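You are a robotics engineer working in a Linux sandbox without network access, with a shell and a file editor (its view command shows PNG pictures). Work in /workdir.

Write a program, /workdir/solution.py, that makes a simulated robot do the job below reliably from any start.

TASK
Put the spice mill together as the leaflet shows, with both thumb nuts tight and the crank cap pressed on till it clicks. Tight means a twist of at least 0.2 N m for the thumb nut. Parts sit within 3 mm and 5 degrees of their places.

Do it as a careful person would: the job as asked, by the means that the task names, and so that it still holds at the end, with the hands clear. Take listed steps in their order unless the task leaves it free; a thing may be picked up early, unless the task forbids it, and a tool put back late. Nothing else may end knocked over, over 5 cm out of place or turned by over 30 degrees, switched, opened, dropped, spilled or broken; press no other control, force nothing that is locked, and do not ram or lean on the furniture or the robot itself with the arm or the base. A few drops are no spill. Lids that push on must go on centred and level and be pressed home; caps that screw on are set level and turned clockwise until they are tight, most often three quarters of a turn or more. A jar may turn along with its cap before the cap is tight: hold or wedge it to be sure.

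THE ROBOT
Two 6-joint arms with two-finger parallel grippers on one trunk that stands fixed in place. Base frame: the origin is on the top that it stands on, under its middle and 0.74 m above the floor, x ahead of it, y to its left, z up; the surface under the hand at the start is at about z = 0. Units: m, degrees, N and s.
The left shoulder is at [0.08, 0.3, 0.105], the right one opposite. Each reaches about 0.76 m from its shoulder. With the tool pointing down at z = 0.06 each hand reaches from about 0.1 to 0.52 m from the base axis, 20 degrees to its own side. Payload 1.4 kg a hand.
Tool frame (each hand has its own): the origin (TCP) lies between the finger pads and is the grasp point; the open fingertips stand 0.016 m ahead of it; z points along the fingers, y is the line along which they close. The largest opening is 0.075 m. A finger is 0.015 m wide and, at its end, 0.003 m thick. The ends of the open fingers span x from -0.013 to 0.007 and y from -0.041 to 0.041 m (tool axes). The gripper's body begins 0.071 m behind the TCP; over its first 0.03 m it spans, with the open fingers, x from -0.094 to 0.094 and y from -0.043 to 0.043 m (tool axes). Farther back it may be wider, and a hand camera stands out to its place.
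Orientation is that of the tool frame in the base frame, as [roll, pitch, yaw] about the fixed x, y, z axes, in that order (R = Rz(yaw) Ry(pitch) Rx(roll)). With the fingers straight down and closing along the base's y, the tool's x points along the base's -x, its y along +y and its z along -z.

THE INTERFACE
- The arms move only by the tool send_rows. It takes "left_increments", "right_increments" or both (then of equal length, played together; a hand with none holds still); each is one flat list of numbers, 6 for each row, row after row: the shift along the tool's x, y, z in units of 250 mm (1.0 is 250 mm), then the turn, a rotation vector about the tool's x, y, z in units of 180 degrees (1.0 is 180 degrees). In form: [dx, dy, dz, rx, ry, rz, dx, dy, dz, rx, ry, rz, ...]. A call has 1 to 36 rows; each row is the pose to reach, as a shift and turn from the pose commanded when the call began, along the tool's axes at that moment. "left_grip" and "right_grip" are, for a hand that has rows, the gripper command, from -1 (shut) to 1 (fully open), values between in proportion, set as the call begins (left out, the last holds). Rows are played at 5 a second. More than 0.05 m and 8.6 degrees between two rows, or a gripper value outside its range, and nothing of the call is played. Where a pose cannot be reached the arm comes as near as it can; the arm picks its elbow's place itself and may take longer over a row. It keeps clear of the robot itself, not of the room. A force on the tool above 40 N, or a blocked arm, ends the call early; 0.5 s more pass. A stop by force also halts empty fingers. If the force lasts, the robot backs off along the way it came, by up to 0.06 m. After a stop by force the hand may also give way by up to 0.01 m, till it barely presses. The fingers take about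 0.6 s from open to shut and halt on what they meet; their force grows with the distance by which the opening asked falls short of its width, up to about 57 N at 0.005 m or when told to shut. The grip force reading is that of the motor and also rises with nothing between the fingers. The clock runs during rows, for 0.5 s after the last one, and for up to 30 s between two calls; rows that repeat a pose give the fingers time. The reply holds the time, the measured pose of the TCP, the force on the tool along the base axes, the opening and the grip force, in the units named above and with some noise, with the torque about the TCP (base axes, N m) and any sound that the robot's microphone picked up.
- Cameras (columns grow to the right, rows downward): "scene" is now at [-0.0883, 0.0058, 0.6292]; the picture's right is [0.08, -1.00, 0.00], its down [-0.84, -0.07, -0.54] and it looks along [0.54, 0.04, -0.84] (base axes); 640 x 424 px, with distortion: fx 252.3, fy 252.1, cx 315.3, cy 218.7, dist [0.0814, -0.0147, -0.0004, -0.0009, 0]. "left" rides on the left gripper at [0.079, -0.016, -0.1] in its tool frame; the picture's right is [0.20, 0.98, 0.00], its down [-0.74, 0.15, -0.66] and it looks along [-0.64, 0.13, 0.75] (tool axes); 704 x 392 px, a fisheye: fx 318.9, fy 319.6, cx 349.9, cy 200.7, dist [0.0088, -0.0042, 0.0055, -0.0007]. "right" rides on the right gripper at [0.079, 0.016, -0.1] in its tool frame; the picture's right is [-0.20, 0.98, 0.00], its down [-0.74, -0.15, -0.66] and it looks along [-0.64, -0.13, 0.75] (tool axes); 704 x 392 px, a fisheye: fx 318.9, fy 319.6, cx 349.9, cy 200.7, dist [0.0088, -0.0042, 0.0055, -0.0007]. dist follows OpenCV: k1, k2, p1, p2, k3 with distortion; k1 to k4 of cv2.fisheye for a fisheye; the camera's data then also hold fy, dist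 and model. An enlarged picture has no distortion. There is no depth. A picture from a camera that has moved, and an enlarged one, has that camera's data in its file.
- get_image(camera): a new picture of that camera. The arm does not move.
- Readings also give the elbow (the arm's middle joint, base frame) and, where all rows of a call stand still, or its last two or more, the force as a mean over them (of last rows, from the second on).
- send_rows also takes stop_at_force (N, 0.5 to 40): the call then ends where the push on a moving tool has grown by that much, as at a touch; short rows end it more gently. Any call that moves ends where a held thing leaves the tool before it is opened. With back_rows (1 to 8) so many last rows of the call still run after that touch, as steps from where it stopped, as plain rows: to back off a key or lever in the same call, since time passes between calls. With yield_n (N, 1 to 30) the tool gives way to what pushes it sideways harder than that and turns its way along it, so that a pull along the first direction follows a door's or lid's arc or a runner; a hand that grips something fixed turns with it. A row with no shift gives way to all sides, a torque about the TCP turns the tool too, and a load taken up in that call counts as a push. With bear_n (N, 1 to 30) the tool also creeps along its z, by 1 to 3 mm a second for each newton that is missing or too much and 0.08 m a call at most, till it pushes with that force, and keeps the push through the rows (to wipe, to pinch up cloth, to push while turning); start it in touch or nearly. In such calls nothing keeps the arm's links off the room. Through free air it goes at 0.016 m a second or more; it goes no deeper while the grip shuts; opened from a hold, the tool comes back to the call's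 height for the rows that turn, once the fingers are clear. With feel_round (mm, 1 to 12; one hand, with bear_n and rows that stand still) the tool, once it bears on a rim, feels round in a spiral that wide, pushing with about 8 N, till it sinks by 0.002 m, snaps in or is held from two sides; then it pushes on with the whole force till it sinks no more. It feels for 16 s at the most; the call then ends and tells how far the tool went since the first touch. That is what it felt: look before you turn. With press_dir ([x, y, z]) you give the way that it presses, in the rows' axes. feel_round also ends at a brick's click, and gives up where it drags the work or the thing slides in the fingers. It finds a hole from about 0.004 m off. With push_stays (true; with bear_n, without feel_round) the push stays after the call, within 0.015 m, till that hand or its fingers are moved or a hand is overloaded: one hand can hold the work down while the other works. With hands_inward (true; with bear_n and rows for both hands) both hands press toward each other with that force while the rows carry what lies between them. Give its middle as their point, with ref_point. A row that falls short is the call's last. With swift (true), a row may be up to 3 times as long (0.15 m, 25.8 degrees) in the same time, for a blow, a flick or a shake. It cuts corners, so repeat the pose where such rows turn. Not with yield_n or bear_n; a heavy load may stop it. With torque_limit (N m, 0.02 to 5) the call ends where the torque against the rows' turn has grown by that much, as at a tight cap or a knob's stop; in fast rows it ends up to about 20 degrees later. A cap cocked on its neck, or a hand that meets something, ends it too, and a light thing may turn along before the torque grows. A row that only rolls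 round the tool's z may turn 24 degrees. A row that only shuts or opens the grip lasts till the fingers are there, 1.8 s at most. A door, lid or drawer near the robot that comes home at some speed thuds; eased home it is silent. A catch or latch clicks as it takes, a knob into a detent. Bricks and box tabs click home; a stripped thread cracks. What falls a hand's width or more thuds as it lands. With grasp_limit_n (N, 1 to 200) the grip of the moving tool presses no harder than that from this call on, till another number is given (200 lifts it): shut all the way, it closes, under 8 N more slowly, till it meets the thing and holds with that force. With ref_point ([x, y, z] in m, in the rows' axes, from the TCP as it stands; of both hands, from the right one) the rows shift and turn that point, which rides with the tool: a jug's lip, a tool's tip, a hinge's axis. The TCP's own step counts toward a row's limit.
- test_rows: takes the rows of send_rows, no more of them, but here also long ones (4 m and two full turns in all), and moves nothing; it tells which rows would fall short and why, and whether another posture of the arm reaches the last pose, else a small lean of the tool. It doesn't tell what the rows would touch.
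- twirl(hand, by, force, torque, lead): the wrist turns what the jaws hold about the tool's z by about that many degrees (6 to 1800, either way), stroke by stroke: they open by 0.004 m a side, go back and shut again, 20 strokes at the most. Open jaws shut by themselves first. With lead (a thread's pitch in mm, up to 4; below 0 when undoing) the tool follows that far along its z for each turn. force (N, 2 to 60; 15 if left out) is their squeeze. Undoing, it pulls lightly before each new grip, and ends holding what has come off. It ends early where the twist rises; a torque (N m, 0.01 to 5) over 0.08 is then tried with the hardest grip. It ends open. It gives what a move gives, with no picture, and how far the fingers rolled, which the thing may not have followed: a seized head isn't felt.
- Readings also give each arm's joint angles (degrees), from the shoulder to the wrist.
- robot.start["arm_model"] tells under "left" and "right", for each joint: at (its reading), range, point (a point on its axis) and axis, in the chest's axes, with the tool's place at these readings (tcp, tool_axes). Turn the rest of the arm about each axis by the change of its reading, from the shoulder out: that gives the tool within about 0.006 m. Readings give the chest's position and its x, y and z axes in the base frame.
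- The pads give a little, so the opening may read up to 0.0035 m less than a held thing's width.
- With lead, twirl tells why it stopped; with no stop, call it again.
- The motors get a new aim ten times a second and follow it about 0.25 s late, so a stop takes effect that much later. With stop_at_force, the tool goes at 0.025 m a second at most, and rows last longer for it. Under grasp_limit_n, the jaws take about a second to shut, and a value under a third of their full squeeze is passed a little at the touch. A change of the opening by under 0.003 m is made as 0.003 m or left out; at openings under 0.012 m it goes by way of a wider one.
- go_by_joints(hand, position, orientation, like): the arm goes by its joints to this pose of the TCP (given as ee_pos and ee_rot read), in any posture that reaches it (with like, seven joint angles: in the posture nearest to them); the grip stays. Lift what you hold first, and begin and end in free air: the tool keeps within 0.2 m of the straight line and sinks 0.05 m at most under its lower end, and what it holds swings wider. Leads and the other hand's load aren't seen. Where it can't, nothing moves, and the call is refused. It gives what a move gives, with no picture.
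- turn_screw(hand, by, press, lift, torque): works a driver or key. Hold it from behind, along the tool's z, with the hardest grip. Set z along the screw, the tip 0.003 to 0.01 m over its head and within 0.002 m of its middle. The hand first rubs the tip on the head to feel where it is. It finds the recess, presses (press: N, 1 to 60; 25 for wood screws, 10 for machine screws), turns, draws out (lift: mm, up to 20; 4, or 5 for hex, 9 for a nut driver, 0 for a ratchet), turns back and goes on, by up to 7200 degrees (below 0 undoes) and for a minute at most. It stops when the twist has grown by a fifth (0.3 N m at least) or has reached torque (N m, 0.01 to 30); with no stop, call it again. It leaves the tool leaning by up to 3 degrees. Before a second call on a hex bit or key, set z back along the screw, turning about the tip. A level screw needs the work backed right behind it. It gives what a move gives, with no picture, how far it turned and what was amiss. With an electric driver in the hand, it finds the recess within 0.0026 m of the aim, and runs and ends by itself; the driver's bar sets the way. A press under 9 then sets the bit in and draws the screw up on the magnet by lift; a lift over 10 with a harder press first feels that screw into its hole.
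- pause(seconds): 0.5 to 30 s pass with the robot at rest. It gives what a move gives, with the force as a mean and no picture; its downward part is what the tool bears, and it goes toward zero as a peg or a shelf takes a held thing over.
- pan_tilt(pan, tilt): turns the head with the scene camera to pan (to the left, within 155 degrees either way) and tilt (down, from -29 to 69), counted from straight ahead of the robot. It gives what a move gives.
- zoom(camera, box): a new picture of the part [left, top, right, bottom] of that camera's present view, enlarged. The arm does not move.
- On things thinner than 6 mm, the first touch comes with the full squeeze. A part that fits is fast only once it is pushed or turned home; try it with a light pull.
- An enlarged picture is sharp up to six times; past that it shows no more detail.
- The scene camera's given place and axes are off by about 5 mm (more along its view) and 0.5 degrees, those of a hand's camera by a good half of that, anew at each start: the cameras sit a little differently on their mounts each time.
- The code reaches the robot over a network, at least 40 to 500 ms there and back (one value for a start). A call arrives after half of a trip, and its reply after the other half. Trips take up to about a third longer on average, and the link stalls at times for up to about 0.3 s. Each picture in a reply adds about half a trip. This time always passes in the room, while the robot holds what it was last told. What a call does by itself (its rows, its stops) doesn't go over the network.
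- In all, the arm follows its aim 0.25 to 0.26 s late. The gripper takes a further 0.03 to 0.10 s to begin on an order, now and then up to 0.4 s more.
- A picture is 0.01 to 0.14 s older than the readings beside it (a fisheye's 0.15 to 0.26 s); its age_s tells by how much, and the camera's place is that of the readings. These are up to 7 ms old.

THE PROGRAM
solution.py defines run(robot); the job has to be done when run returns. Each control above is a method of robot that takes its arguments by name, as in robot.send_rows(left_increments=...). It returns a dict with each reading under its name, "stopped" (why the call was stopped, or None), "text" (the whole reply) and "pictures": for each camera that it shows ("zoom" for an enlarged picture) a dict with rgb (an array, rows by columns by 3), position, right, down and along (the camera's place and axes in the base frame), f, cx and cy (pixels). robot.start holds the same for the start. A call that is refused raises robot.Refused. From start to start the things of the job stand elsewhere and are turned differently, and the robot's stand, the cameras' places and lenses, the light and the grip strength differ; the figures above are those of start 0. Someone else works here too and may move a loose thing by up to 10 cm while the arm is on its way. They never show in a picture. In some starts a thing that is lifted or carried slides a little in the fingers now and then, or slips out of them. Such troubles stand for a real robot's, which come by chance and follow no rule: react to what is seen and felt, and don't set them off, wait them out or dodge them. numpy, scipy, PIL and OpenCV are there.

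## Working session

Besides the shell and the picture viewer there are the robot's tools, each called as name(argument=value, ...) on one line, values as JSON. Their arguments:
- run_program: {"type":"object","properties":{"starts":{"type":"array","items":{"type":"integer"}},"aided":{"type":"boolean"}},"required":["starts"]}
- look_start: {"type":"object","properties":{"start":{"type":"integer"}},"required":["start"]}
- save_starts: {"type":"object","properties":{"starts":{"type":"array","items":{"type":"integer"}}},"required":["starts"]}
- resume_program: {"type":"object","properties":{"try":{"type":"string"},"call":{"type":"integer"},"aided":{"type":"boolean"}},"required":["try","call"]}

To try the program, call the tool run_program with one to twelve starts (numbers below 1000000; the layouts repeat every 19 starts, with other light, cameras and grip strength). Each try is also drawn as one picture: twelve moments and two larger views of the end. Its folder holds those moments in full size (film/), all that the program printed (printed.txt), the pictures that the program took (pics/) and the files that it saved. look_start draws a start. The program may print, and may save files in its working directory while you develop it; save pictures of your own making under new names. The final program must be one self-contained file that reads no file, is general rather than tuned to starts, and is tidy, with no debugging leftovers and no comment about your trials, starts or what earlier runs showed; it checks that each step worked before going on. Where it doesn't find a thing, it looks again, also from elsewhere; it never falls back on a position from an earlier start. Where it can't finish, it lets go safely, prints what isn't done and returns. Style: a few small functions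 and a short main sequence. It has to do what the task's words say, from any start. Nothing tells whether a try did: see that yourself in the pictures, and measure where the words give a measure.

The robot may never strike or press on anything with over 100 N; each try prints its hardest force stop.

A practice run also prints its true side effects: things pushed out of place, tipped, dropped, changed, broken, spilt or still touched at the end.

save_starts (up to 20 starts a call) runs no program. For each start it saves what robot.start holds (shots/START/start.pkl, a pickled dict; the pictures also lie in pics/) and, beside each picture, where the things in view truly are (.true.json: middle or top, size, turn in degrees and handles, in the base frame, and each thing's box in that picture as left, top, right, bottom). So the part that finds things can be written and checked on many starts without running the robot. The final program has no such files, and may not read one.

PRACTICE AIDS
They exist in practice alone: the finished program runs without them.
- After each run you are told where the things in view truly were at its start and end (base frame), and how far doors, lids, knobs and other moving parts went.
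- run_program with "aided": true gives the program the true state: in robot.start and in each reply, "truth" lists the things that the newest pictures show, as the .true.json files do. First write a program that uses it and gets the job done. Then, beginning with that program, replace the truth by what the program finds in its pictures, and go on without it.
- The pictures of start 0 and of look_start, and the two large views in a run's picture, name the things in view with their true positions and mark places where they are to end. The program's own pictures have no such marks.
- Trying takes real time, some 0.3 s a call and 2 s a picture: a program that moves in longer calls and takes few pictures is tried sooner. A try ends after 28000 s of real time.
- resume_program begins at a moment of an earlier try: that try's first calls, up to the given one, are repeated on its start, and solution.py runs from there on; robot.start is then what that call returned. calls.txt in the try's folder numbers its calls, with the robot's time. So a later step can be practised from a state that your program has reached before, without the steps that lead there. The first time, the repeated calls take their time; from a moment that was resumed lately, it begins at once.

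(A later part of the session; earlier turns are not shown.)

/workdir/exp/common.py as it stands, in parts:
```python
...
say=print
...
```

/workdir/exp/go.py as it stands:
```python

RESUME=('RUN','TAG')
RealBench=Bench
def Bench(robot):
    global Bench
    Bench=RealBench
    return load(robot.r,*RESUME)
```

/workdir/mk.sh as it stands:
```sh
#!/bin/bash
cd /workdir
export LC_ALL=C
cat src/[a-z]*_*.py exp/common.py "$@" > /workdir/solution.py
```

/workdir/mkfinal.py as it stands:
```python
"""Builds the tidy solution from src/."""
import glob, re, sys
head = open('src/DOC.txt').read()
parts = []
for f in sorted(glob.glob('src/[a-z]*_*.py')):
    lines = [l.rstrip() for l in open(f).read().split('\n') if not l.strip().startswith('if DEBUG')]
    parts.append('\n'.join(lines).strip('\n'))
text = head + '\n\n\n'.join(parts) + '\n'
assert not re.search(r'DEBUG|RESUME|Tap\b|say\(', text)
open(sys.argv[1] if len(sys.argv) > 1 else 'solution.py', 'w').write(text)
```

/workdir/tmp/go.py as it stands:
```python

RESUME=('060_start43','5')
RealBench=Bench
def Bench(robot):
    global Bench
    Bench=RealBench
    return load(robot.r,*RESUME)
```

run_program(starts=[72,73,74,75,76,77,78,79,80,81,82,83], aided=false)

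```text
start 72: the program ran to its end; ended at 1512 s after 846 calls; force stops 0; side effects: none; picture: runs/067_start72/film.png
truly, at the start (base frame, m): mill drawer middle [0.173, 0.141, 0.02], turned 9.0 degrees; ring burr middle [0.173, -0.045, 0.013], turned 109.0 degrees; burr spindle middle [0.304, 0.264, 0.063], turned -118.0 degrees; brass hopper middle [0.504, -0.332, 0.032], turned -55.0 degrees; mill crank middle [0.288, -0.394, 0.016], turned -95.0 degrees; thumb nut middle [0.441, -0.153, 0.009], turned 111.0 degrees; thumb nut middle [0.322, 0.083, 0.009], turned 169.0 degrees; crank cap middle [0.227, 0.04, 0.009], turned 77.0 degrees; spindle block middle [0.304, 0.264, 0.008], turned -118.0 degrees; leaflet middle [0.602, 0.211, 0.133], turned -94.0 degrees; wooden key middle [0.315, 0.711, 0.006], turned -87.0 degrees
truly, at the end (base frame, m): mill drawer middle [0.29, -0.07, 0.029], turned -90.0 degrees; ring burr middle [0.325, -0.07, 0.073], turned -150.0 degrees; burr spindle middle [0.324, -0.07, 0.107], turned -150.0 degrees; brass hopper middle [0.324, -0.07, 0.106], turned -45.0 degrees; mill crank middle [0.324, -0.106, 0.157], turned -91.0 degrees; thumb nut middle [0.274, -0.019, 0.086], turned -136.0 degrees; thumb nut middle [0.376, -0.121, 0.086], turned -3.0 degrees; crank cap middle [0.324, -0.07, 0.162], turned 74.0 degrees; spindle block middle [0.302, 0.265, 0.008], turned -118.0 degrees; leaflet middle [0.602, 0.211, 0.133], turned -94.0 degrees
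Mishap: the ring burr is not where it was.
The mill is put together.

start 73: the program ran to its end; ended at 1463 s after 815 calls; force stops 0; side effects: none; picture: runs/067_start73/film.png
truly, at the start (base frame, m): mill drawer middle [0.256, 0.276, 0.02], turned 70.0 degrees; ring burr middle [0.171, -0.093, 0.013], turned 98.0 degrees; burr spindle middle [0.408, 0.189, 0.063], turned -101.0 degrees; brass hopper middle [0.434, -0.046, 0.032], turned -94.0 degrees; mill crank middle [0.261, -0.184, 0.016], turned 168.0 degrees; thumb nut middle [0.181, -0.399, 0.009], turned 149.0 degrees; thumb nut middle [0.266, -0.365, 0.009], turned -100.0 degrees; crank cap middle [0.415, -0.266, 0.009], turned -17.0 degrees; spindle block middle [0.408, 0.189, 0.008], turned -101.0 degrees; leaflet middle [0.607, 0.207, 0.133], turned -96.0 degrees; wooden key middle [0.315, 0.711, 0.006], turned -87.0 degrees
truly, at the end (base frame, m): mill drawer middle [0.29, -0.071, 0.029], turned -90.0 degrees; ring burr middle [0.325, -0.07, 0.073], turned 89.0 degrees; burr spindle middle [0.325, -0.07, 0.107], turned -150.0 degrees; brass hopper middle [0.324, -0.07, 0.106], turned -45.0 degrees; mill crank middle [0.325, -0.107, 0.157], turned -89.0 degrees; thumb nut middle [0.274, -0.019, 0.086], turned -91.0 degrees; thumb nut middle [0.376, -0.121, 0.086], turned -128.0 degrees; crank cap middle [0.325, -0.071, 0.163], turned 16.0 degrees; spindle block middle [0.406, 0.19, 0.008], turned -101.0 degrees
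The mill is put together.

start 74: the program ran to its end; ended at 1433 s after 730 calls; force stops 0; side effects: none; picture: runs/067_start74/film.png
truly, at the start (base frame, m): mill drawer middle [0.213, 0.361, 0.02], turned -49.0 degrees; ring burr middle [0.162, 0.498, 0.013], turned -9.0 degrees; burr spindle middle [0.373, 0.367, 0.063], turned -98.0 degrees; brass hopper middle [0.188, -0.06, 0.032], turned 159.0 degrees; mill crank middle [0.153, 0.105, 0.016], turned -40.0 degrees; thumb nut middle [0.196, 0.183, 0.009], turned 143.0 degrees; thumb nut middle [0.532, 0.195, 0.009], turned -154.0 degrees; crank cap middle [0.437, 0.157, 0.009], turned -8.0 degrees; spindle block middle [0.373, 0.367, 0.008], turned -98.0 degrees; leaflet middle [0.58, 0.464, 0.133], turned -84.0 degrees
truly, at the end (base frame, m): mill drawer middle [0.29, 0.179, 0.029], turned -90.0 degrees; ring burr middle [0.325, 0.18, 0.073], turned -89.0 degrees; burr spindle middle [0.324, 0.18, 0.107], turned -148.0 degrees; brass hopper middle [0.324, 0.18, 0.106], turned 135.0 degrees; mill crank middle [0.326, 0.143, 0.157], turned -88.0 degrees; thumb nut middle [0.274, 0.231, 0.086], turned -77.0 degrees; thumb nut middle [0.376, 0.129, 0.086], turned 161.0 degrees; crank cap middle [0.324, 0.179, 0.162], turned -65.0 degrees; spindle block middle [0.372, 0.367, 0.008], turned -98.0 degrees
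The mill is put together.

start 75: the program ran to its end; ended at 1312 s after 785 calls; force stops 0; side effects: none; picture: runs/067_start75/film.png
truly, at the start (base frame, m): mill drawer middle [0.26, 0.234, 0.02], turned -92.0 degrees; ring burr middle [0.471, 0.164, 0.013], turned -175.0 degrees; burr spindle middle [0.472, 0.269, 0.063], turned -123.0 degrees; brass hopper middle [0.436, -0.17, 0.032], turned -156.0 degrees; mill crank middle [0.224, -0.214, 0.016], turned -151.0 degrees; thumb nut middle [0.188, -0.103, 0.009], turned 175.0 degrees; thumb nut middle [0.334, -0.296, 0.009], turned -64.0 degrees; crank cap middle [0.292, 0.116, 0.009], turned -115.0 degrees; spindle block middle [0.472, 0.269, 0.008], turned -123.0 degrees; leaflet middle [0.629, 0.18, 0.133], turned -90.0 degrees
truly, at the end (base frame, m): mill drawer middle [0.29, -0.02, 0.029], turned -90.0 degrees; ring burr middle [0.325, -0.019, 0.073], turned 150.0 degrees; burr spindle middle [0.324, -0.021, 0.107], turned -151.0 degrees; brass hopper middle [0.324, -0.02, 0.106], turned -45.0 degrees; mill crank middle [0.323, -0.057, 0.157], turned -91.0 degrees; thumb nut middle [0.274, 0.031, 0.086], turned 93.0 degrees; thumb nut middle [0.376, -0.071, 0.086], turned 176.0 degrees; crank cap middle [0.324, -0.021, 0.163], turned -73.0 degrees
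Mishap: the hopper sits askew in the fingers.
Mishap: the left arm was stopped (stopped in row 13 (left hand): the held thing left the tool; the commanded pose is now the measured one).
The mill is put together.

start 76: the program ran to its end; ended at 1396 s after 698 calls; force stops 0; side effects: none; picture: runs/067_start76/film.png
truly, at the start (base frame, m): mill drawer middle [0.131, 0.158, 0.02], turned -140.0 degrees; ring burr middle [0.183, 0.41, 0.013], turned 13.0 degrees; burr spindle middle [0.38, 0.508, 0.063], turned -83.0 degrees; brass hopper middle [0.539, -0.054, 0.032], turned 16.0 degrees; mill crank middle [0.138, 0.031, 0.016], turned -44.0 degrees; thumb nut middle [0.251, 0.034, 0.009], turned -29.0 degrees; thumb nut middle [0.133, -0.16, 0.009], turned -130.0 degrees; crank cap middle [0.415, 0.32, 0.009], turned -14.0 degrees; leaflet middle [0.581, 0.453, 0.133], turned -103.0 degrees; spindle block middle [0.38, 0.508, 0.008], turned -83.0 degrees
truly, at the end (base frame, m): mill drawer middle [0.29, 0.179, 0.029], turned -90.0 degrees; ring burr middle [0.324, 0.18, 0.073], turned 30.0 degrees; burr spindle middle [0.324, 0.18, 0.107], turned -150.0 degrees; brass hopper middle [0.324, 0.181, 0.106], turned -45.0 degrees; mill crank middle [0.325, 0.144, 0.158], turned -90.0 degrees; thumb nut middle [0.274, 0.231, 0.086], turned 84.0 degrees; thumb nut middle [0.376, 0.129, 0.086], turned -159.0 degrees; crank cap middle [0.324, 0.18, 0.162], turned -46.0 degrees
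The mill is put together.

start 77: the program ran to its end; ended at 1920 s after 1157 calls; force stops 0; side effects: none; picture: runs/067_start77/film.png
truly, at the start (base frame, m): mill drawer middle [0.176, -0.065, 0.02], turned -177.0 degrees; ring burr middle [0.395, 0.071, 0.013], turned -12.0 degrees; burr spindle middle [0.254, 0.168, 0.063], turned -123.0 degrees; brass hopper middle [0.548, -0.31, 0.032], turned 50.0 degrees; mill crank middle [0.327, -0.386, 0.016], turned -93.0 degrees; thumb nut middle [0.464, 0.012, 0.009], turned 167.0 degrees; thumb nut middle [0.36, -0.204, 0.009], turned 98.0 degrees; crank cap middle [0.119, 0.124, 0.009], turned -164.0 degrees; spindle block middle [0.254, 0.168, 0.008], turned -123.0 degrees; leaflet middle [0.623, 0.175, 0.133], turned -90.0 degrees; wooden key middle [0.315, 0.711, 0.006], turned -87.0 degrees
truly, at the end (base frame, m): mill drawer middle [0.29, -0.07, 0.029], turned -90.0 degrees; ring burr middle [0.325, -0.069, 0.073], turned -30.0 degrees; burr spindle middle [0.324, -0.07, 0.107], turned -151.0 degrees; brass hopper middle [0.324, -0.07, 0.106], turned -45.0 degrees; mill crank middle [0.323, -0.107, 0.157], turned -91.0 degrees; thumb nut middle [0.376, -0.121, 0.086], turned -84.0 degrees; thumb nut middle [0.274, -0.019, 0.086], turned -179.0 degrees; crank cap middle [0.324, -0.071, 0.162], turned 134.0 degrees; spindle block middle [0.254, 0.168, 0.008], turned -123.0 degrees
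Mishap: the thumb nut does not go in.
Mishap: the right arm was stopped (stopped in row 8 (right hand): the held thing left the tool; the commanded pose is now the measured one).
The mill is put together.

start 78: the program ran to its end; ended at 1186 s after 763 calls; force stops 0; side effects: none; picture: runs/067_start78/film.png
truly, at the start (base frame, m): mill drawer middle [0.189, -0.232, 0.02], turned -86.0 degrees; ring burr middle [0.473, 0.069, 0.013], turned -155.0 degrees; burr spindle middle [0.303, 0.144, 0.063], turned -112.0 degrees; brass hopper middle [0.334, -0.474, 0.032], turned -178.0 degrees; mill crank middle [0.255, -0.337, 0.016], turned 143.0 degrees; thumb nut middle [0.403, 0.06, 0.009], turned 9.0 degrees; thumb nut middle [0.199, -0.432, 0.009], turned 16.0 degrees; crank cap middle [0.104, 0.04, 0.009], turned -80.0 degrees; spindle block middle [0.303, 0.144, 0.008], turned -112.0 degrees; leaflet middle [0.629, 0.08, 0.133], turned -90.0 degrees; wooden key middle [0.315, 0.661, 0.006], turned -87.0 degrees; wooden key middle [0.315, 0.713, 0.006], turned -93.0 degrees
truly, at the end (base frame, m): mill drawer middle [0.29, -0.121, 0.029], turned -90.0 degrees; ring burr middle [0.325, -0.12, 0.073], turned 149.0 degrees; burr spindle middle [0.324, -0.12, 0.107], turned -151.0 degrees; brass hopper middle [0.324, -0.12, 0.106], turned -45.0 degrees; mill crank middle [0.324, -0.157, 0.157], turned -91.0 degrees; thumb nut middle [0.376, -0.171, 0.086], turned -11.0 degrees; thumb nut middle [0.274, -0.069, 0.086], turned 141.0 degrees; crank cap middle [0.324, -0.121, 0.162], turned -65.0 degrees
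Mishap: the drawer is not where it was.
The mill is put together.

start 79: the program ran to its end; ended at 1670 s after 839 calls; force stops 0; side effects: none; picture: runs/067_start79/film.png
truly, at the start (base frame, m): mill drawer middle [0.306, 0.155, 0.02], turned -95.0 degrees; ring burr middle [0.147, 0.193, 0.013], turned -107.0 degrees; burr spindle middle [0.334, 0.295, 0.063], turned -103.0 degrees; brass hopper middle [0.427, -0.169, 0.032], turned 39.0 degrees; mill crank middle [0.198, -0.121, 0.016], turned -44.0 degrees; thumb nut middle [0.211, 0.078, 0.009], turned 63.0 degrees; thumb nut middle [0.42, -0.364, 0.009], turned -179.0 degrees; crank cap middle [0.255, 0.261, 0.009], turned 131.0 degrees; spindle block middle [0.334, 0.295, 0.008], turned -103.0 degrees; leaflet middle [0.578, 0.182, 0.133], turned -97.0 degrees
truly, at the end (base frame, m): mill drawer middle [0.29, -0.019, 0.029], turned -90.0 degrees; ring burr middle [0.325, -0.02, 0.073], turned -30.0 degrees; burr spindle middle [0.324, -0.02, 0.107], turned -151.0 degrees; brass hopper middle [0.324, -0.02, 0.106], turned 135.0 degrees; mill crank middle [0.324, -0.057, 0.157], turned -91.0 degrees; thumb nut middle [0.274, 0.031, 0.086], turned -139.0 degrees; thumb nut middle [0.376, -0.071, 0.086], turned -159.0 degrees; crank cap middle [0.324, -0.021, 0.163], turned 26.0 degrees; spindle block middle [0.331, 0.295, 0.008], turned -103.0 degrees; leaflet middle [0.578, 0.182, 0.133], turned -97.0 degrees
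Mishap: the left arm was stopped (stopped in row 11 (left hand): the held thing left the tool; the commanded pose is now the measured one).
The mill is put together.

start 80: the program ran to its end; ended at 1249 s after 768 calls; force stops 0; side effects: none; picture: runs/067_start80/film.png
truly, at the start (base frame, m): mill drawer middle [0.196, 0.217, 0.02], turned -65.0 degrees; ring burr middle [0.447, 0.143, 0.013], turned 158.0 degrees; burr spindle middle [0.33, 0.256, 0.063], turned -126.0 degrees; brass hopper middle [0.431, -0.231, 0.032], turned -36.0 degrees; mill crank middle [0.103, -0.04, 0.016], turned -81.0 degrees; thumb nut middle [0.461, 0.038, 0.009], turned 178.0 degrees; thumb nut middle [0.229, -0.282, 0.009], turned -41.0 degrees; crank cap middle [0.471, 0.28, 0.009], turned 76.0 degrees; spindle block middle [0.33, 0.256, 0.008], turned -126.0 degrees; leaflet middle [0.629, 0.18, 0.133], turned -90.0 degrees
truly, at the end (base frame, m): mill drawer middle [0.29, -0.021, 0.029], turned -90.0 degrees; ring burr middle [0.325, -0.019, 0.073], turned -90.0 degrees; burr spindle middle [0.324, -0.02, 0.107], turned 150.0 degrees; brass hopper middle [0.324, -0.02, 0.106], turned -45.0 degrees; mill crank middle [0.324, -0.057, 0.157], turned -89.0 degrees; thumb nut middle [0.274, 0.031, 0.086], turned 120.0 degrees; thumb nut middle [0.376, -0.071, 0.086], turned -97.0 degrees; crank cap middle [0.324, -0.021, 0.163], turned 38.0 degrees; spindle block middle [0.328, 0.257, 0.008], turned -126.0 degrees
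The mill is put together.

start 81: the program ran to its end; ended at 1502 s after 864 calls; force stops 0; side effects: none; picture: runs/067_start81/film.png
truly, at the start (base frame, m): mill drawer middle [0.265, 0.249, 0.02], turned 51.0 degrees; ring burr middle [0.394, 0.219, 0.013], turned 26.0 degrees; burr spindle middle [0.404, 0.353, 0.063], turned -81.0 degrees; brass hopper middle [0.508, -0.064, 0.032], turned 172.0 degrees; mill crank middle [0.32, -0.206, 0.016], turned 107.0 degrees; thumb nut middle [0.422, -0.216, 0.009], turned 41.0 degrees; thumb nut middle [0.145, 0.078, 0.009], turned -143.0 degrees; crank cap middle [0.252, 0.363, 0.009], turned -148.0 degrees; spindle block middle [0.404, 0.353, 0.008], turned -81.0 degrees; leaflet middle [0.617, 0.261, 0.133], turned -91.0 degrees
truly, at the end (base frame, m): mill drawer middle [0.29, 0.031, 0.029], turned -90.0 degrees; ring burr middle [0.325, 0.03, 0.073], turned -30.0 degrees; burr spindle middle [0.325, 0.029, 0.107], turned -148.0 degrees; brass hopper middle [0.324, 0.029, 0.106], turned 135.0 degrees; mill crank middle [0.326, -0.008, 0.157], turned -88.0 degrees; thumb nut middle [0.376, -0.021, 0.086], turned -15.0 degrees; thumb nut middle [0.274, 0.081, 0.086], turned 112.0 degrees; crank cap middle [0.325, 0.029, 0.163], turned -77.0 degrees; spindle block middle [0.403, 0.353, 0.008], turned -81.0 degrees; leaflet middle [0.617, 0.261, 0.133], turned -91.0 degrees
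The mill is put together.

start 82: the program ran to its end; ended at 1742 s after 961 calls; force stops 0; side effects: none; picture: runs/067_start82/film.png
truly, at the start (base frame, m): mill drawer middle [0.306, -0.135, 0.02], turned 172.0 degrees; ring burr middle [0.189, 0.176, 0.013], turned -114.0 degrees; burr spindle middle [0.346, 0.315, 0.063], turned -105.0 degrees; brass hopper middle [0.284, -0.32, 0.032], turned -45.0 degrees; mill crank middle [0.53, -0.105, 0.016], turned -91.0 degrees; thumb nut middle [0.417, -0.101, 0.009], turned 31.0 degrees; thumb nut middle [0.335, 0.177, 0.009], turned -155.0 degrees; crank cap middle [0.454, 0.097, 0.009], turned 57.0 degrees; spindle block middle [0.346, 0.315, 0.008], turned -105.0 degrees; leaflet middle [0.603, 0.244, 0.133], turned -94.0 degrees
truly, at the end (base frame, m): mill drawer middle [0.29, 0.03, 0.029], turned -90.0 degrees; ring burr middle [0.324, 0.03, 0.073], turned -30.0 degrees; burr spindle middle [0.324, 0.029, 0.107], turned -152.0 degrees; brass hopper middle [0.325, 0.03, 0.106], turned -45.0 degrees; mill crank middle [0.323, -0.007, 0.157], turned -92.0 degrees; thumb nut middle [0.274, 0.081, 0.086], turned -88.0 degrees; thumb nut middle [0.376, -0.021, 0.086], turned 165.0 degrees; crank cap middle [0.324, 0.029, 0.163], turned 45.0 degrees; spindle block middle [0.345, 0.315, 0.008], turned -105.0 degrees
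Mishap: the thumb nut is not where it was.
The mill is put together.

start 83: the program ran to its end; ended at 1169 s after 709 calls; force stops 0; side effects: none; picture: runs/067_start83/film.png
truly, at the start (base frame, m): mill drawer middle [0.358, 0.517, 0.02], turned -60.0 degrees; ring burr middle [0.424, 0.311, 0.013], turned 3.0 degrees; burr spindle middle [0.595, 0.216, 0.063], turned -119.0 degrees; brass hopper middle [0.358, 0.011, 0.032], turned 51.0 degrees; mill crank middle [0.241, 0.039, 0.016], turned -106.0 degrees; thumb nut middle [0.287, -0.119, 0.009], turned -146.0 degrees; thumb nut middle [0.063, 0.111, 0.009], turned 93.0 degrees; spindle block middle [0.595, 0.216, 0.008], turned -119.0 degrees; leaflet middle [0.715, 0.115, 0.133], turned -135.0 degrees
truly, at the end (base frame, m): mill drawer middle [0.332, 0.205, 0.029], turned -135.0 degrees; ring burr middle [0.357, 0.181, 0.073], turned -15.0 degrees; burr spindle middle [0.356, 0.18, 0.107], turned -133.0 degrees; brass hopper middle [0.356, 0.181, 0.106], turned 90.0 degrees; mill crank middle [0.331, 0.154, 0.157], turned -133.0 degrees; thumb nut middle [0.357, 0.108, 0.086], turned -8.0 degrees; thumb nut middle [0.357, 0.252, 0.086], turned 146.0 degrees; crank cap middle [0.356, 0.18, 0.162], turned -88.0 degrees
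The mill is put together.
```

View /workdir/runs/067_start77/film.png

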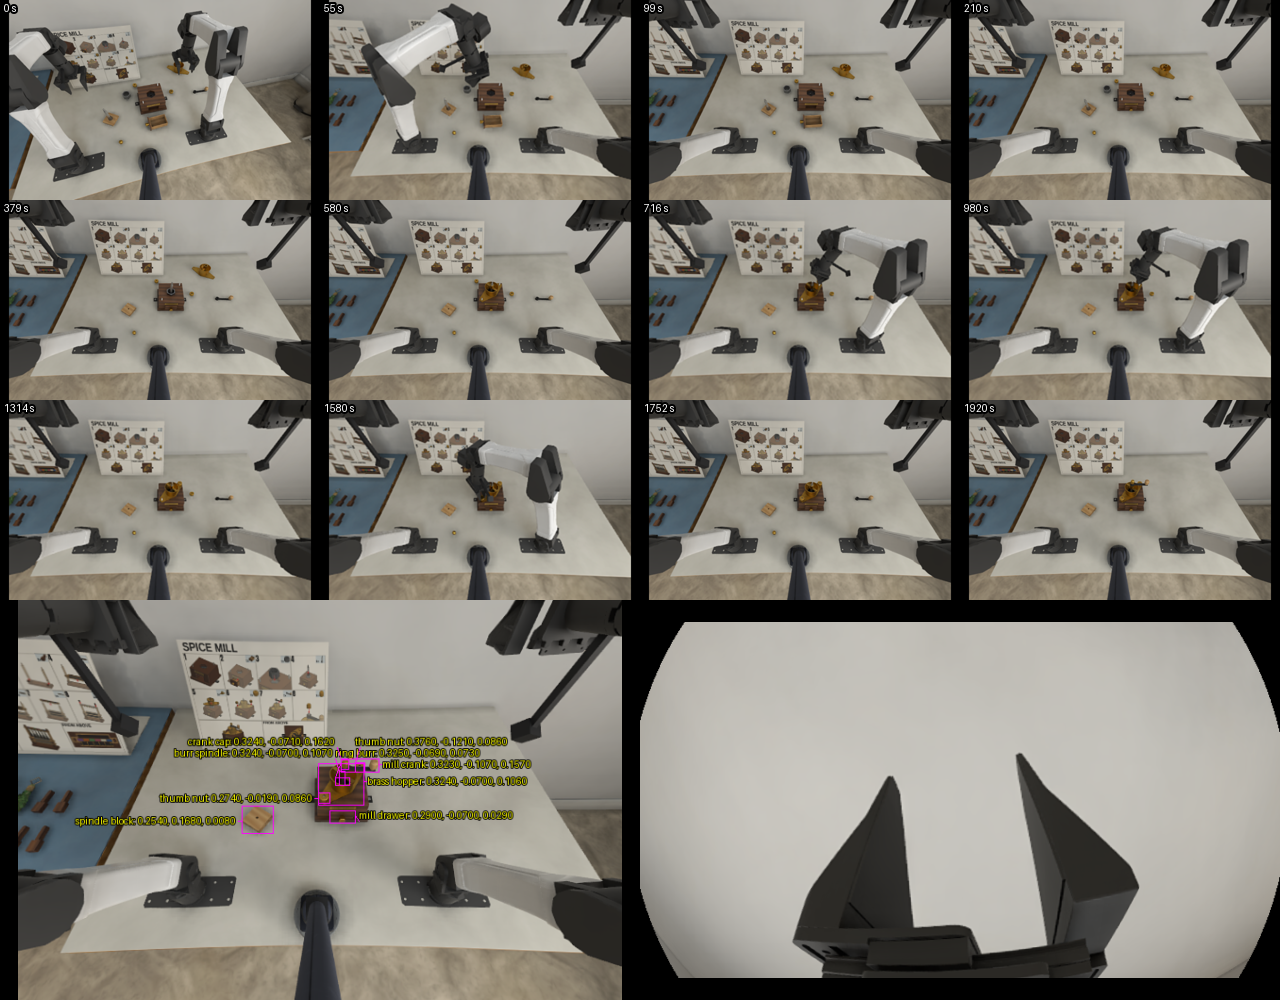

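```bash
cd /workdir; ls; ls exp; ls runs/067_start77 | head; grep -c . runs/067_start77/calls.txt; tail -5 runs/067_start77/calls.txt | cut -c1-250; grep -il "tight\|torque" exp/* tmp/*.py 2>/dev/null
```

```text
__pycache__
bund.py
bundle.py
calib_an.py
dev.py
dims.json
dims2.json
ed.py
exp
fing.py
kin0.py
kin1.py
mk.sh
mkfinal.py
models0.py
mont.py
old
pics
plot.py
pm.py
res.sh
res5.sh
runs
shots
solution.py
src
start0
tmp
tools.py
calib.py
close.py
common.py
dr.py
drop.py
drop2.py
drop3.py
drop4.py
drop5.py
e1.py
e10.py
e11.py
e12.py
e13.py
e14.py
e15.py
e2.py
e3.py
e4.py
e5.py
e6.py
e7.py
e8.py
e9.py
feel.py
fric.py
fric2.py
go.py
guard.py
knurl.py
survey.py
twist.py
calls.txt
film
film.png
pics
printed.txt
solution.py
1157
1153 1909.4 s send_rows
1154 1912.1 s send_rows
1155 1912.3 s zoom
1156 1914.5 s zoom
1157 1919.5 s send_rows
exp/e1.py
exp/e10.py
exp/e11.py
exp/e15.py
tmp/cal.py
tmp/e.py
tmp/final.py
tmp/kid.py
```

```bash
cd /workdir; cat exp/twist.py | head -40; cat res.sh; grep -l "ribs" runs/066*/log.txt | head -1 | xargs grep -n "ribs" | tail -12 | cut -c1-200; cat runs/067_start73/calls.txt | awk '{print $1,$4}' | sed -n 480,640p | awk '{printf "%s:%s ", $1, substr($2,1,1)}'
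```

```text
real_twisted=View.twisted
TW=np.random.default_rng(1)
def twisted(s,shape,found,others):
    out=real_twisted(s,shape,found,others)
    if shape is not DRAWER and out[1]>.6:
        a=TW.choice([-1,1])*TW.uniform(3,30); P=out[0]@pose(z=a)
        f=s.locate(shape,P,(1,1,1,.7,.7,.7),P,others); g=real_twisted(s,shape,f,others)
        print('   TW','hopper' if shape is HOPPER else 'crank',round(a),f'{out[1]:.2f} {f[1]:.2f} {g[1]:.2f}',round(heading(inv(out[0])@g[0]),1))
    return out
View.twisted=twisted
#!/bin/bash
cd /workdir; sed "s/RUN/$1/; s/TAG/$2/" exp/go.py > tmp/go.py; ./mk.sh tmp/go.py; grep "CHECKPOINT $2 " runs/$1*/log.txt
332:    ribs 0.82 [ 1.55 -1.43  7.92] 25.4    ribs 0.76 [ 0.82 -1.82  7.08] 25.4 turned 7.2 0.99
333:    ribs 0.76 [ 1.76 -1.44  7.97] 24.8    ribs 0.76 [ 1.31 -2.03  6.7 ] 24.8 turned -7.4 0.99
334:    ribs 0.81 [ 1.52 -1.08  7.18] 25.4    ribs 0.77 [ 1.06 -2.01  6.22] 25.4 turned 7.2 0.99
335:    ribs 0.78 [ 1.19 -1.27  6.72] 25.3    ribs 0.78 [ 1.26 -1.94  6.36] 25.3 turned -7.0 0.99
336:    ribs 0.78 [ 1.55 -1.03  6.33] 25.0    ribs 0.76 [ 1.03 -2.06  5.75] 24.8 turned -6.3 0.99
337:    ribs 0.79 [ 1.68 -1.24  6.12] 25.6    ribs 0.78 [ 1.45 -2.38  5.6 ] 25.6 turned 7.4 0.99
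338:    ribs 0.80 [ 1.45 -1.41  5.96] 25.4    ribs 0.75 [ 1.24 -2.28  5.12] 25.4 turned -7.4 0.99
339:    ribs 0.80 [ 1.66 -1.21  5.53] 24.8    ribs 0.80 [ 0.77 -1.95  4.75] 24.7 turned -5.8 1.0
340:    ribs 0.81 [ 1.42 -0.92  5.47] 25.6    ribs 0.79 [ 1.72 -2.4   4.81] 25.3 turned 0.0 0.99
341:    ribs 0.79 [ 1.74 -3.1   5.02] 24.7 turned 0.1 0.99
355:    ribs 0.88 [-0.98  0.11  1.74] 25.2    ribs 0.88 [-0.56  0.47  2.19] 24.7 turned 0.0 0.99
356:    ribs 0.89 [-1.19  0.09  2.07] 24.6 turned -0.3 0.99
480:s 481:s 482:s 483:s 484:s 485:s 486:z 487:s 488:s 489:s 490:s 491:s 492:s 493:z 494:s 495:s 496:s 497:s 498:s 499:s 500:s 501:s 502:s 503:s 504:s 505:s 506:s 507:s 508:z 509:z 510:s 511:z 512:s 513:z 514:s 515:s 516:s 517:z 518:s 519:z 520:s 521:s 522:s 523:s 524:s 525:s 526:s 527:z 528:s 529:z 530:s 531:s 532:s 533:s 534:s 535:z 536:s 537:z 538:s 539:s 540:s 541:s 542:s 543:z 544:s 545:z 546:s 547:s 548:s 549:s 550:s 551:z 552:s 553:z 554:s 555:s 556:s 557:s 558:s 559:z 560:s 561:z 562:s 563:s 564:s 565:s 566:s 567:s 568:z 569:s 570:z 571:s 572:s 573:s 574:s 575:s 576:s 577:z 578:s 579:z 580:s 581:s 582:s 583:s 584:s 585:z 586:s 587:z 588:s 589:s 590:s 591:s 592:s 593:z 594:s 595:z 596:s 597:s 598:s 599:s 600:s 601:s 602:z 603:s 604:z 605:s 606:s 607:s 608:s 609:s 610:z 611:s 612:z 613:s 614:s 615:s 616:s 617:s 618:z 619:s 620:z 621:s 622:s 623:s 624:s 625:s 626:z 627:s 628:z 629:s 630:s 631:s 632:s 633:s 634:s 635:z 636:s 637:z 638:s 639:s 640:s 
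```

```bash
cd /workdir; cat exp/go.py; cat > exp/tq.py <<'EOF'

real_ribs=ribs
def ribs(bench,arm,nut):
    r=arm.reply
    say('TQ',arm.name,r[arm.name+'_wrist_torque'],r[arm.name+'_grasp_force'],'lag',(arm.aim-arm.offset-arm.motors).round(1))
    return real_ribs(bench,arm,nut)
def fit_crank(bench,crank): raise SystemExit
EOF
sed "s/RUN/066_start60/; s/TAG/3/" exp/go.py > tmp/go.py; ./mk.sh tmp/go.py exp/tq.py; grep "CHECKPOINT 3 " runs/066_start60/log.txt
```

```text
RESUME=('RUN','TAG')
RealBench=Bench
def Bench(robot):
    global Bench
    Bench=RealBench
    return load(robot.r,*RESUME)
CHECKPOINT 3 255 t 485.6
```

resume_program(try="066_start60", call=255, aided=true)

```text
start 60: the program ran to its end; ended at 1229 s after 434 calls; force stops 0; side effects: none; picture: runs/068_start60/film.png
truly, at the start (base frame, m): mill drawer middle [0.306, 0.155, 0.02], turned -95.0 degrees; ring burr middle [0.147, 0.193, 0.013], turned -107.0 degrees; burr spindle middle [0.334, 0.295, 0.063], turned -103.0 degrees; brass hopper middle [0.427, -0.169, 0.032], turned 39.0 degrees; mill crank middle [0.198, -0.121, 0.016], turned -44.0 degrees; thumb nut middle [0.211, 0.078, 0.009], turned 63.0 degrees; thumb nut middle [0.42, -0.364, 0.009], turned -179.0 degrees; crank cap middle [0.255, 0.261, 0.009], turned 131.0 degrees; spindle block middle [0.334, 0.295, 0.008], turned -103.0 degrees; leaflet middle [0.578, 0.182, 0.133], turned -97.0 degrees
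truly, at the end (base frame, m): mill drawer middle [0.29, -0.021, 0.029], turned -90.0 degrees; ring burr middle [0.325, -0.019, 0.073], turned -150.0 degrees; burr spindle middle [0.324, -0.02, 0.107], turned -151.0 degrees; brass hopper middle [0.324, -0.02, 0.106], turned 135.0 degrees; mill crank middle [0.198, -0.121, 0.016], turned -44.0 degrees; thumb nut middle [0.274, 0.031, 0.086], turned 52.0 degrees; thumb nut middle [0.376, -0.071, 0.086], turned -162.0 degrees; crank cap middle [0.255, 0.261, 0.009], turned 131.0 degrees; spindle block middle [0.332, 0.299, 0.008], turned -102.0 degrees
.6  1.3  1.1]
TQ right [-0.07, 0.02, -0.06] 51.5 lag [ 0.4 -1.4  1.  -0.  -1.7 -0.7]
TQ right [-0.03, 0.11, 0.07] 51.8 lag [-0.3 -0.4  0.1 -0.2  1.   1. ]
TQ right [0.08, 0.17, 0.02] 52.3 lag [ 0.1 -0.4 -0.  -1.   0.9 -0.5]
TQ right [0.13, 0.25, 0.17] 52.1 lag [-0.3  0.  -0.3 -0.1  1.2  1.6]
TQ right [-0.11, -0.03, -0.04] 51.8 lag [ 0.4 -1.2  0.7  0.1 -1.7 -0.6]
TQ right [0.04, 0.24, 0.46] 52.5 lag [-0.4 -0.3 -0.  -0.2  1.   3.9]
TQ right [0.19, 0.26, 0.42] 51.9 lag [-0.4  0.2 -0.5  0.7  1.4  3.1]
TQ left [0.11, 0.01, 0.05] 52.1 lag [ 0.1 -0.4  0.7 -0.6 -1.   0.1]
TQ left [0.03, 0.0, 0.05] 52.1 lag [ 0.  -1.8  1.1 -1.3  0.3 -1.4]
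TQ left [-0.39, -0.28, 0.05] 51.6 lag [-0.1  0.9 -0.2  0.1  1.1 -0.9]
TQ left [-0.11, -0.12, 0.06] 52.1 lag [-0.1 -1.9  1.2 -1.5  0.3 -1.7]
TQ left [0.09, 0.08, 0.08] 52.1 lag [-0.1  1.1 -0.2  0.3  1.  -0.8]
TQ left [0.1, 0.01, 0.11] 51.7 lag [-0.1 -1.7  0.9 -1.2 -0.3 -1.6]
TQ left [0.09, 0.11, -0.07] 52.2 lag [-0.2  1.  -1.2  1.2  0.5  0.9]
TQ left [0.25, 0.12, 0.09] 51.9 lag [-0.  -1.6  0.7 -0.7  0.1 -1.3]
TQ left [-0.17, -0.1, -0.02] 52.6 lag [-0.1  1.1 -1.3  1.2  0.4  0.6]
TQ left [-0.07, -0.06, 0.09] 51.6 lag [-0.  -1.9  1.1 -1.1 -0.1 -1.4]
TQ left [-0.02, 0.03, 0.05] 51.7 lag [-0.  -0.4 -0.1  0.3  1.  -0.8]
TQ left [-0.08, -0.02, 0.08] 51.6 lag [-0.  -1.9  1.1 -1.3 -0.4 -1.6]
TQ left [-0.31, -0.19, -0.03] 52.1 lag [-0.   1.  -1.3  1.4  0.2  0.7]
TQ left [0.02, -0.01, 0.07] 52.1 lag [-0.  -1.6  0.8 -0.7 -0.3 -1.2]
TQ left [0.05, 0.06, 0.04] 52.1 lag [-0.1 -0.2 -0.4  0.4  1.1 -1. ]
TQ left [0.11, 0.03, 0.05] 52.0 lag [-0.1 -1.8  1.1 -1.3 -0.7 -1.2]
TQ left [-0.28, -0.21, -0.06] 52.1 lag [-0.2  1.2 -1.5  1.4  0.3  0.7]
TQ left [0.2, 0.07, 0.1] 52.3 lag [-0.1 -1.4  0.5 -0.6 -0.5 -1.3]
TQ left [-0.27, -0.21, -0.04] 51.5 lag [-0.1  0.9 -1.   0.9  0.2  0.6]
TQ left [-0.26, -0.21, 0.1] 51.5 lag [-0.1 -1.8  1.1 -1.1 -0.4 -1.8]
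TQ left [0.1, 0.04, -0.02] 52.6 lag [-0.1  1.1 -1.1  1.1  0.2  0.8]
TQ left [0.06, 0.03, 0.04] 53.1 lag [-0.1 -1.6  0.7 -0.6 -0.6 -1.3]
TQ left [-0.06, -0.05, -0.07] 51.7 lag [-0.2  0.9 -1.1  1.1  0.   0.7]
TQ left [0.16, 0.04, 0.07] 51.9 lag [-0.  -1.6  0.7 -0.6 -0.3 -1. ]
TQ left [-0.15, -0.04, -0.03] 52.1 lag [-0.1 -0.3 -0.2  0.2  1.   0.7]
TQ left [0.04, -0.01, 0.4] 51.3 lag [-0.1 -1.8  1.  -1.4 -0.8 -3.3]
TQ left [0.15, 0.2, -0.04] 51.8 lag [-0.2 -1.7 -0.2  0.2  1.   0.6]
TQ left [0.16, 0.17, 0.58] 52.4 lag [ 0.  -1.5  0.5 -1.  -0.9 -4.2]
TQ left [0.29, 0.23, 0.43] 51.8 lag [ 0.1 -1.6  0.8 -1.3 -2.6 -3.4]
```

```bash
cd /workdir; python3 mkfinal.py; cmp solution.py old/final_067.py && echo same
```

```text
same
```

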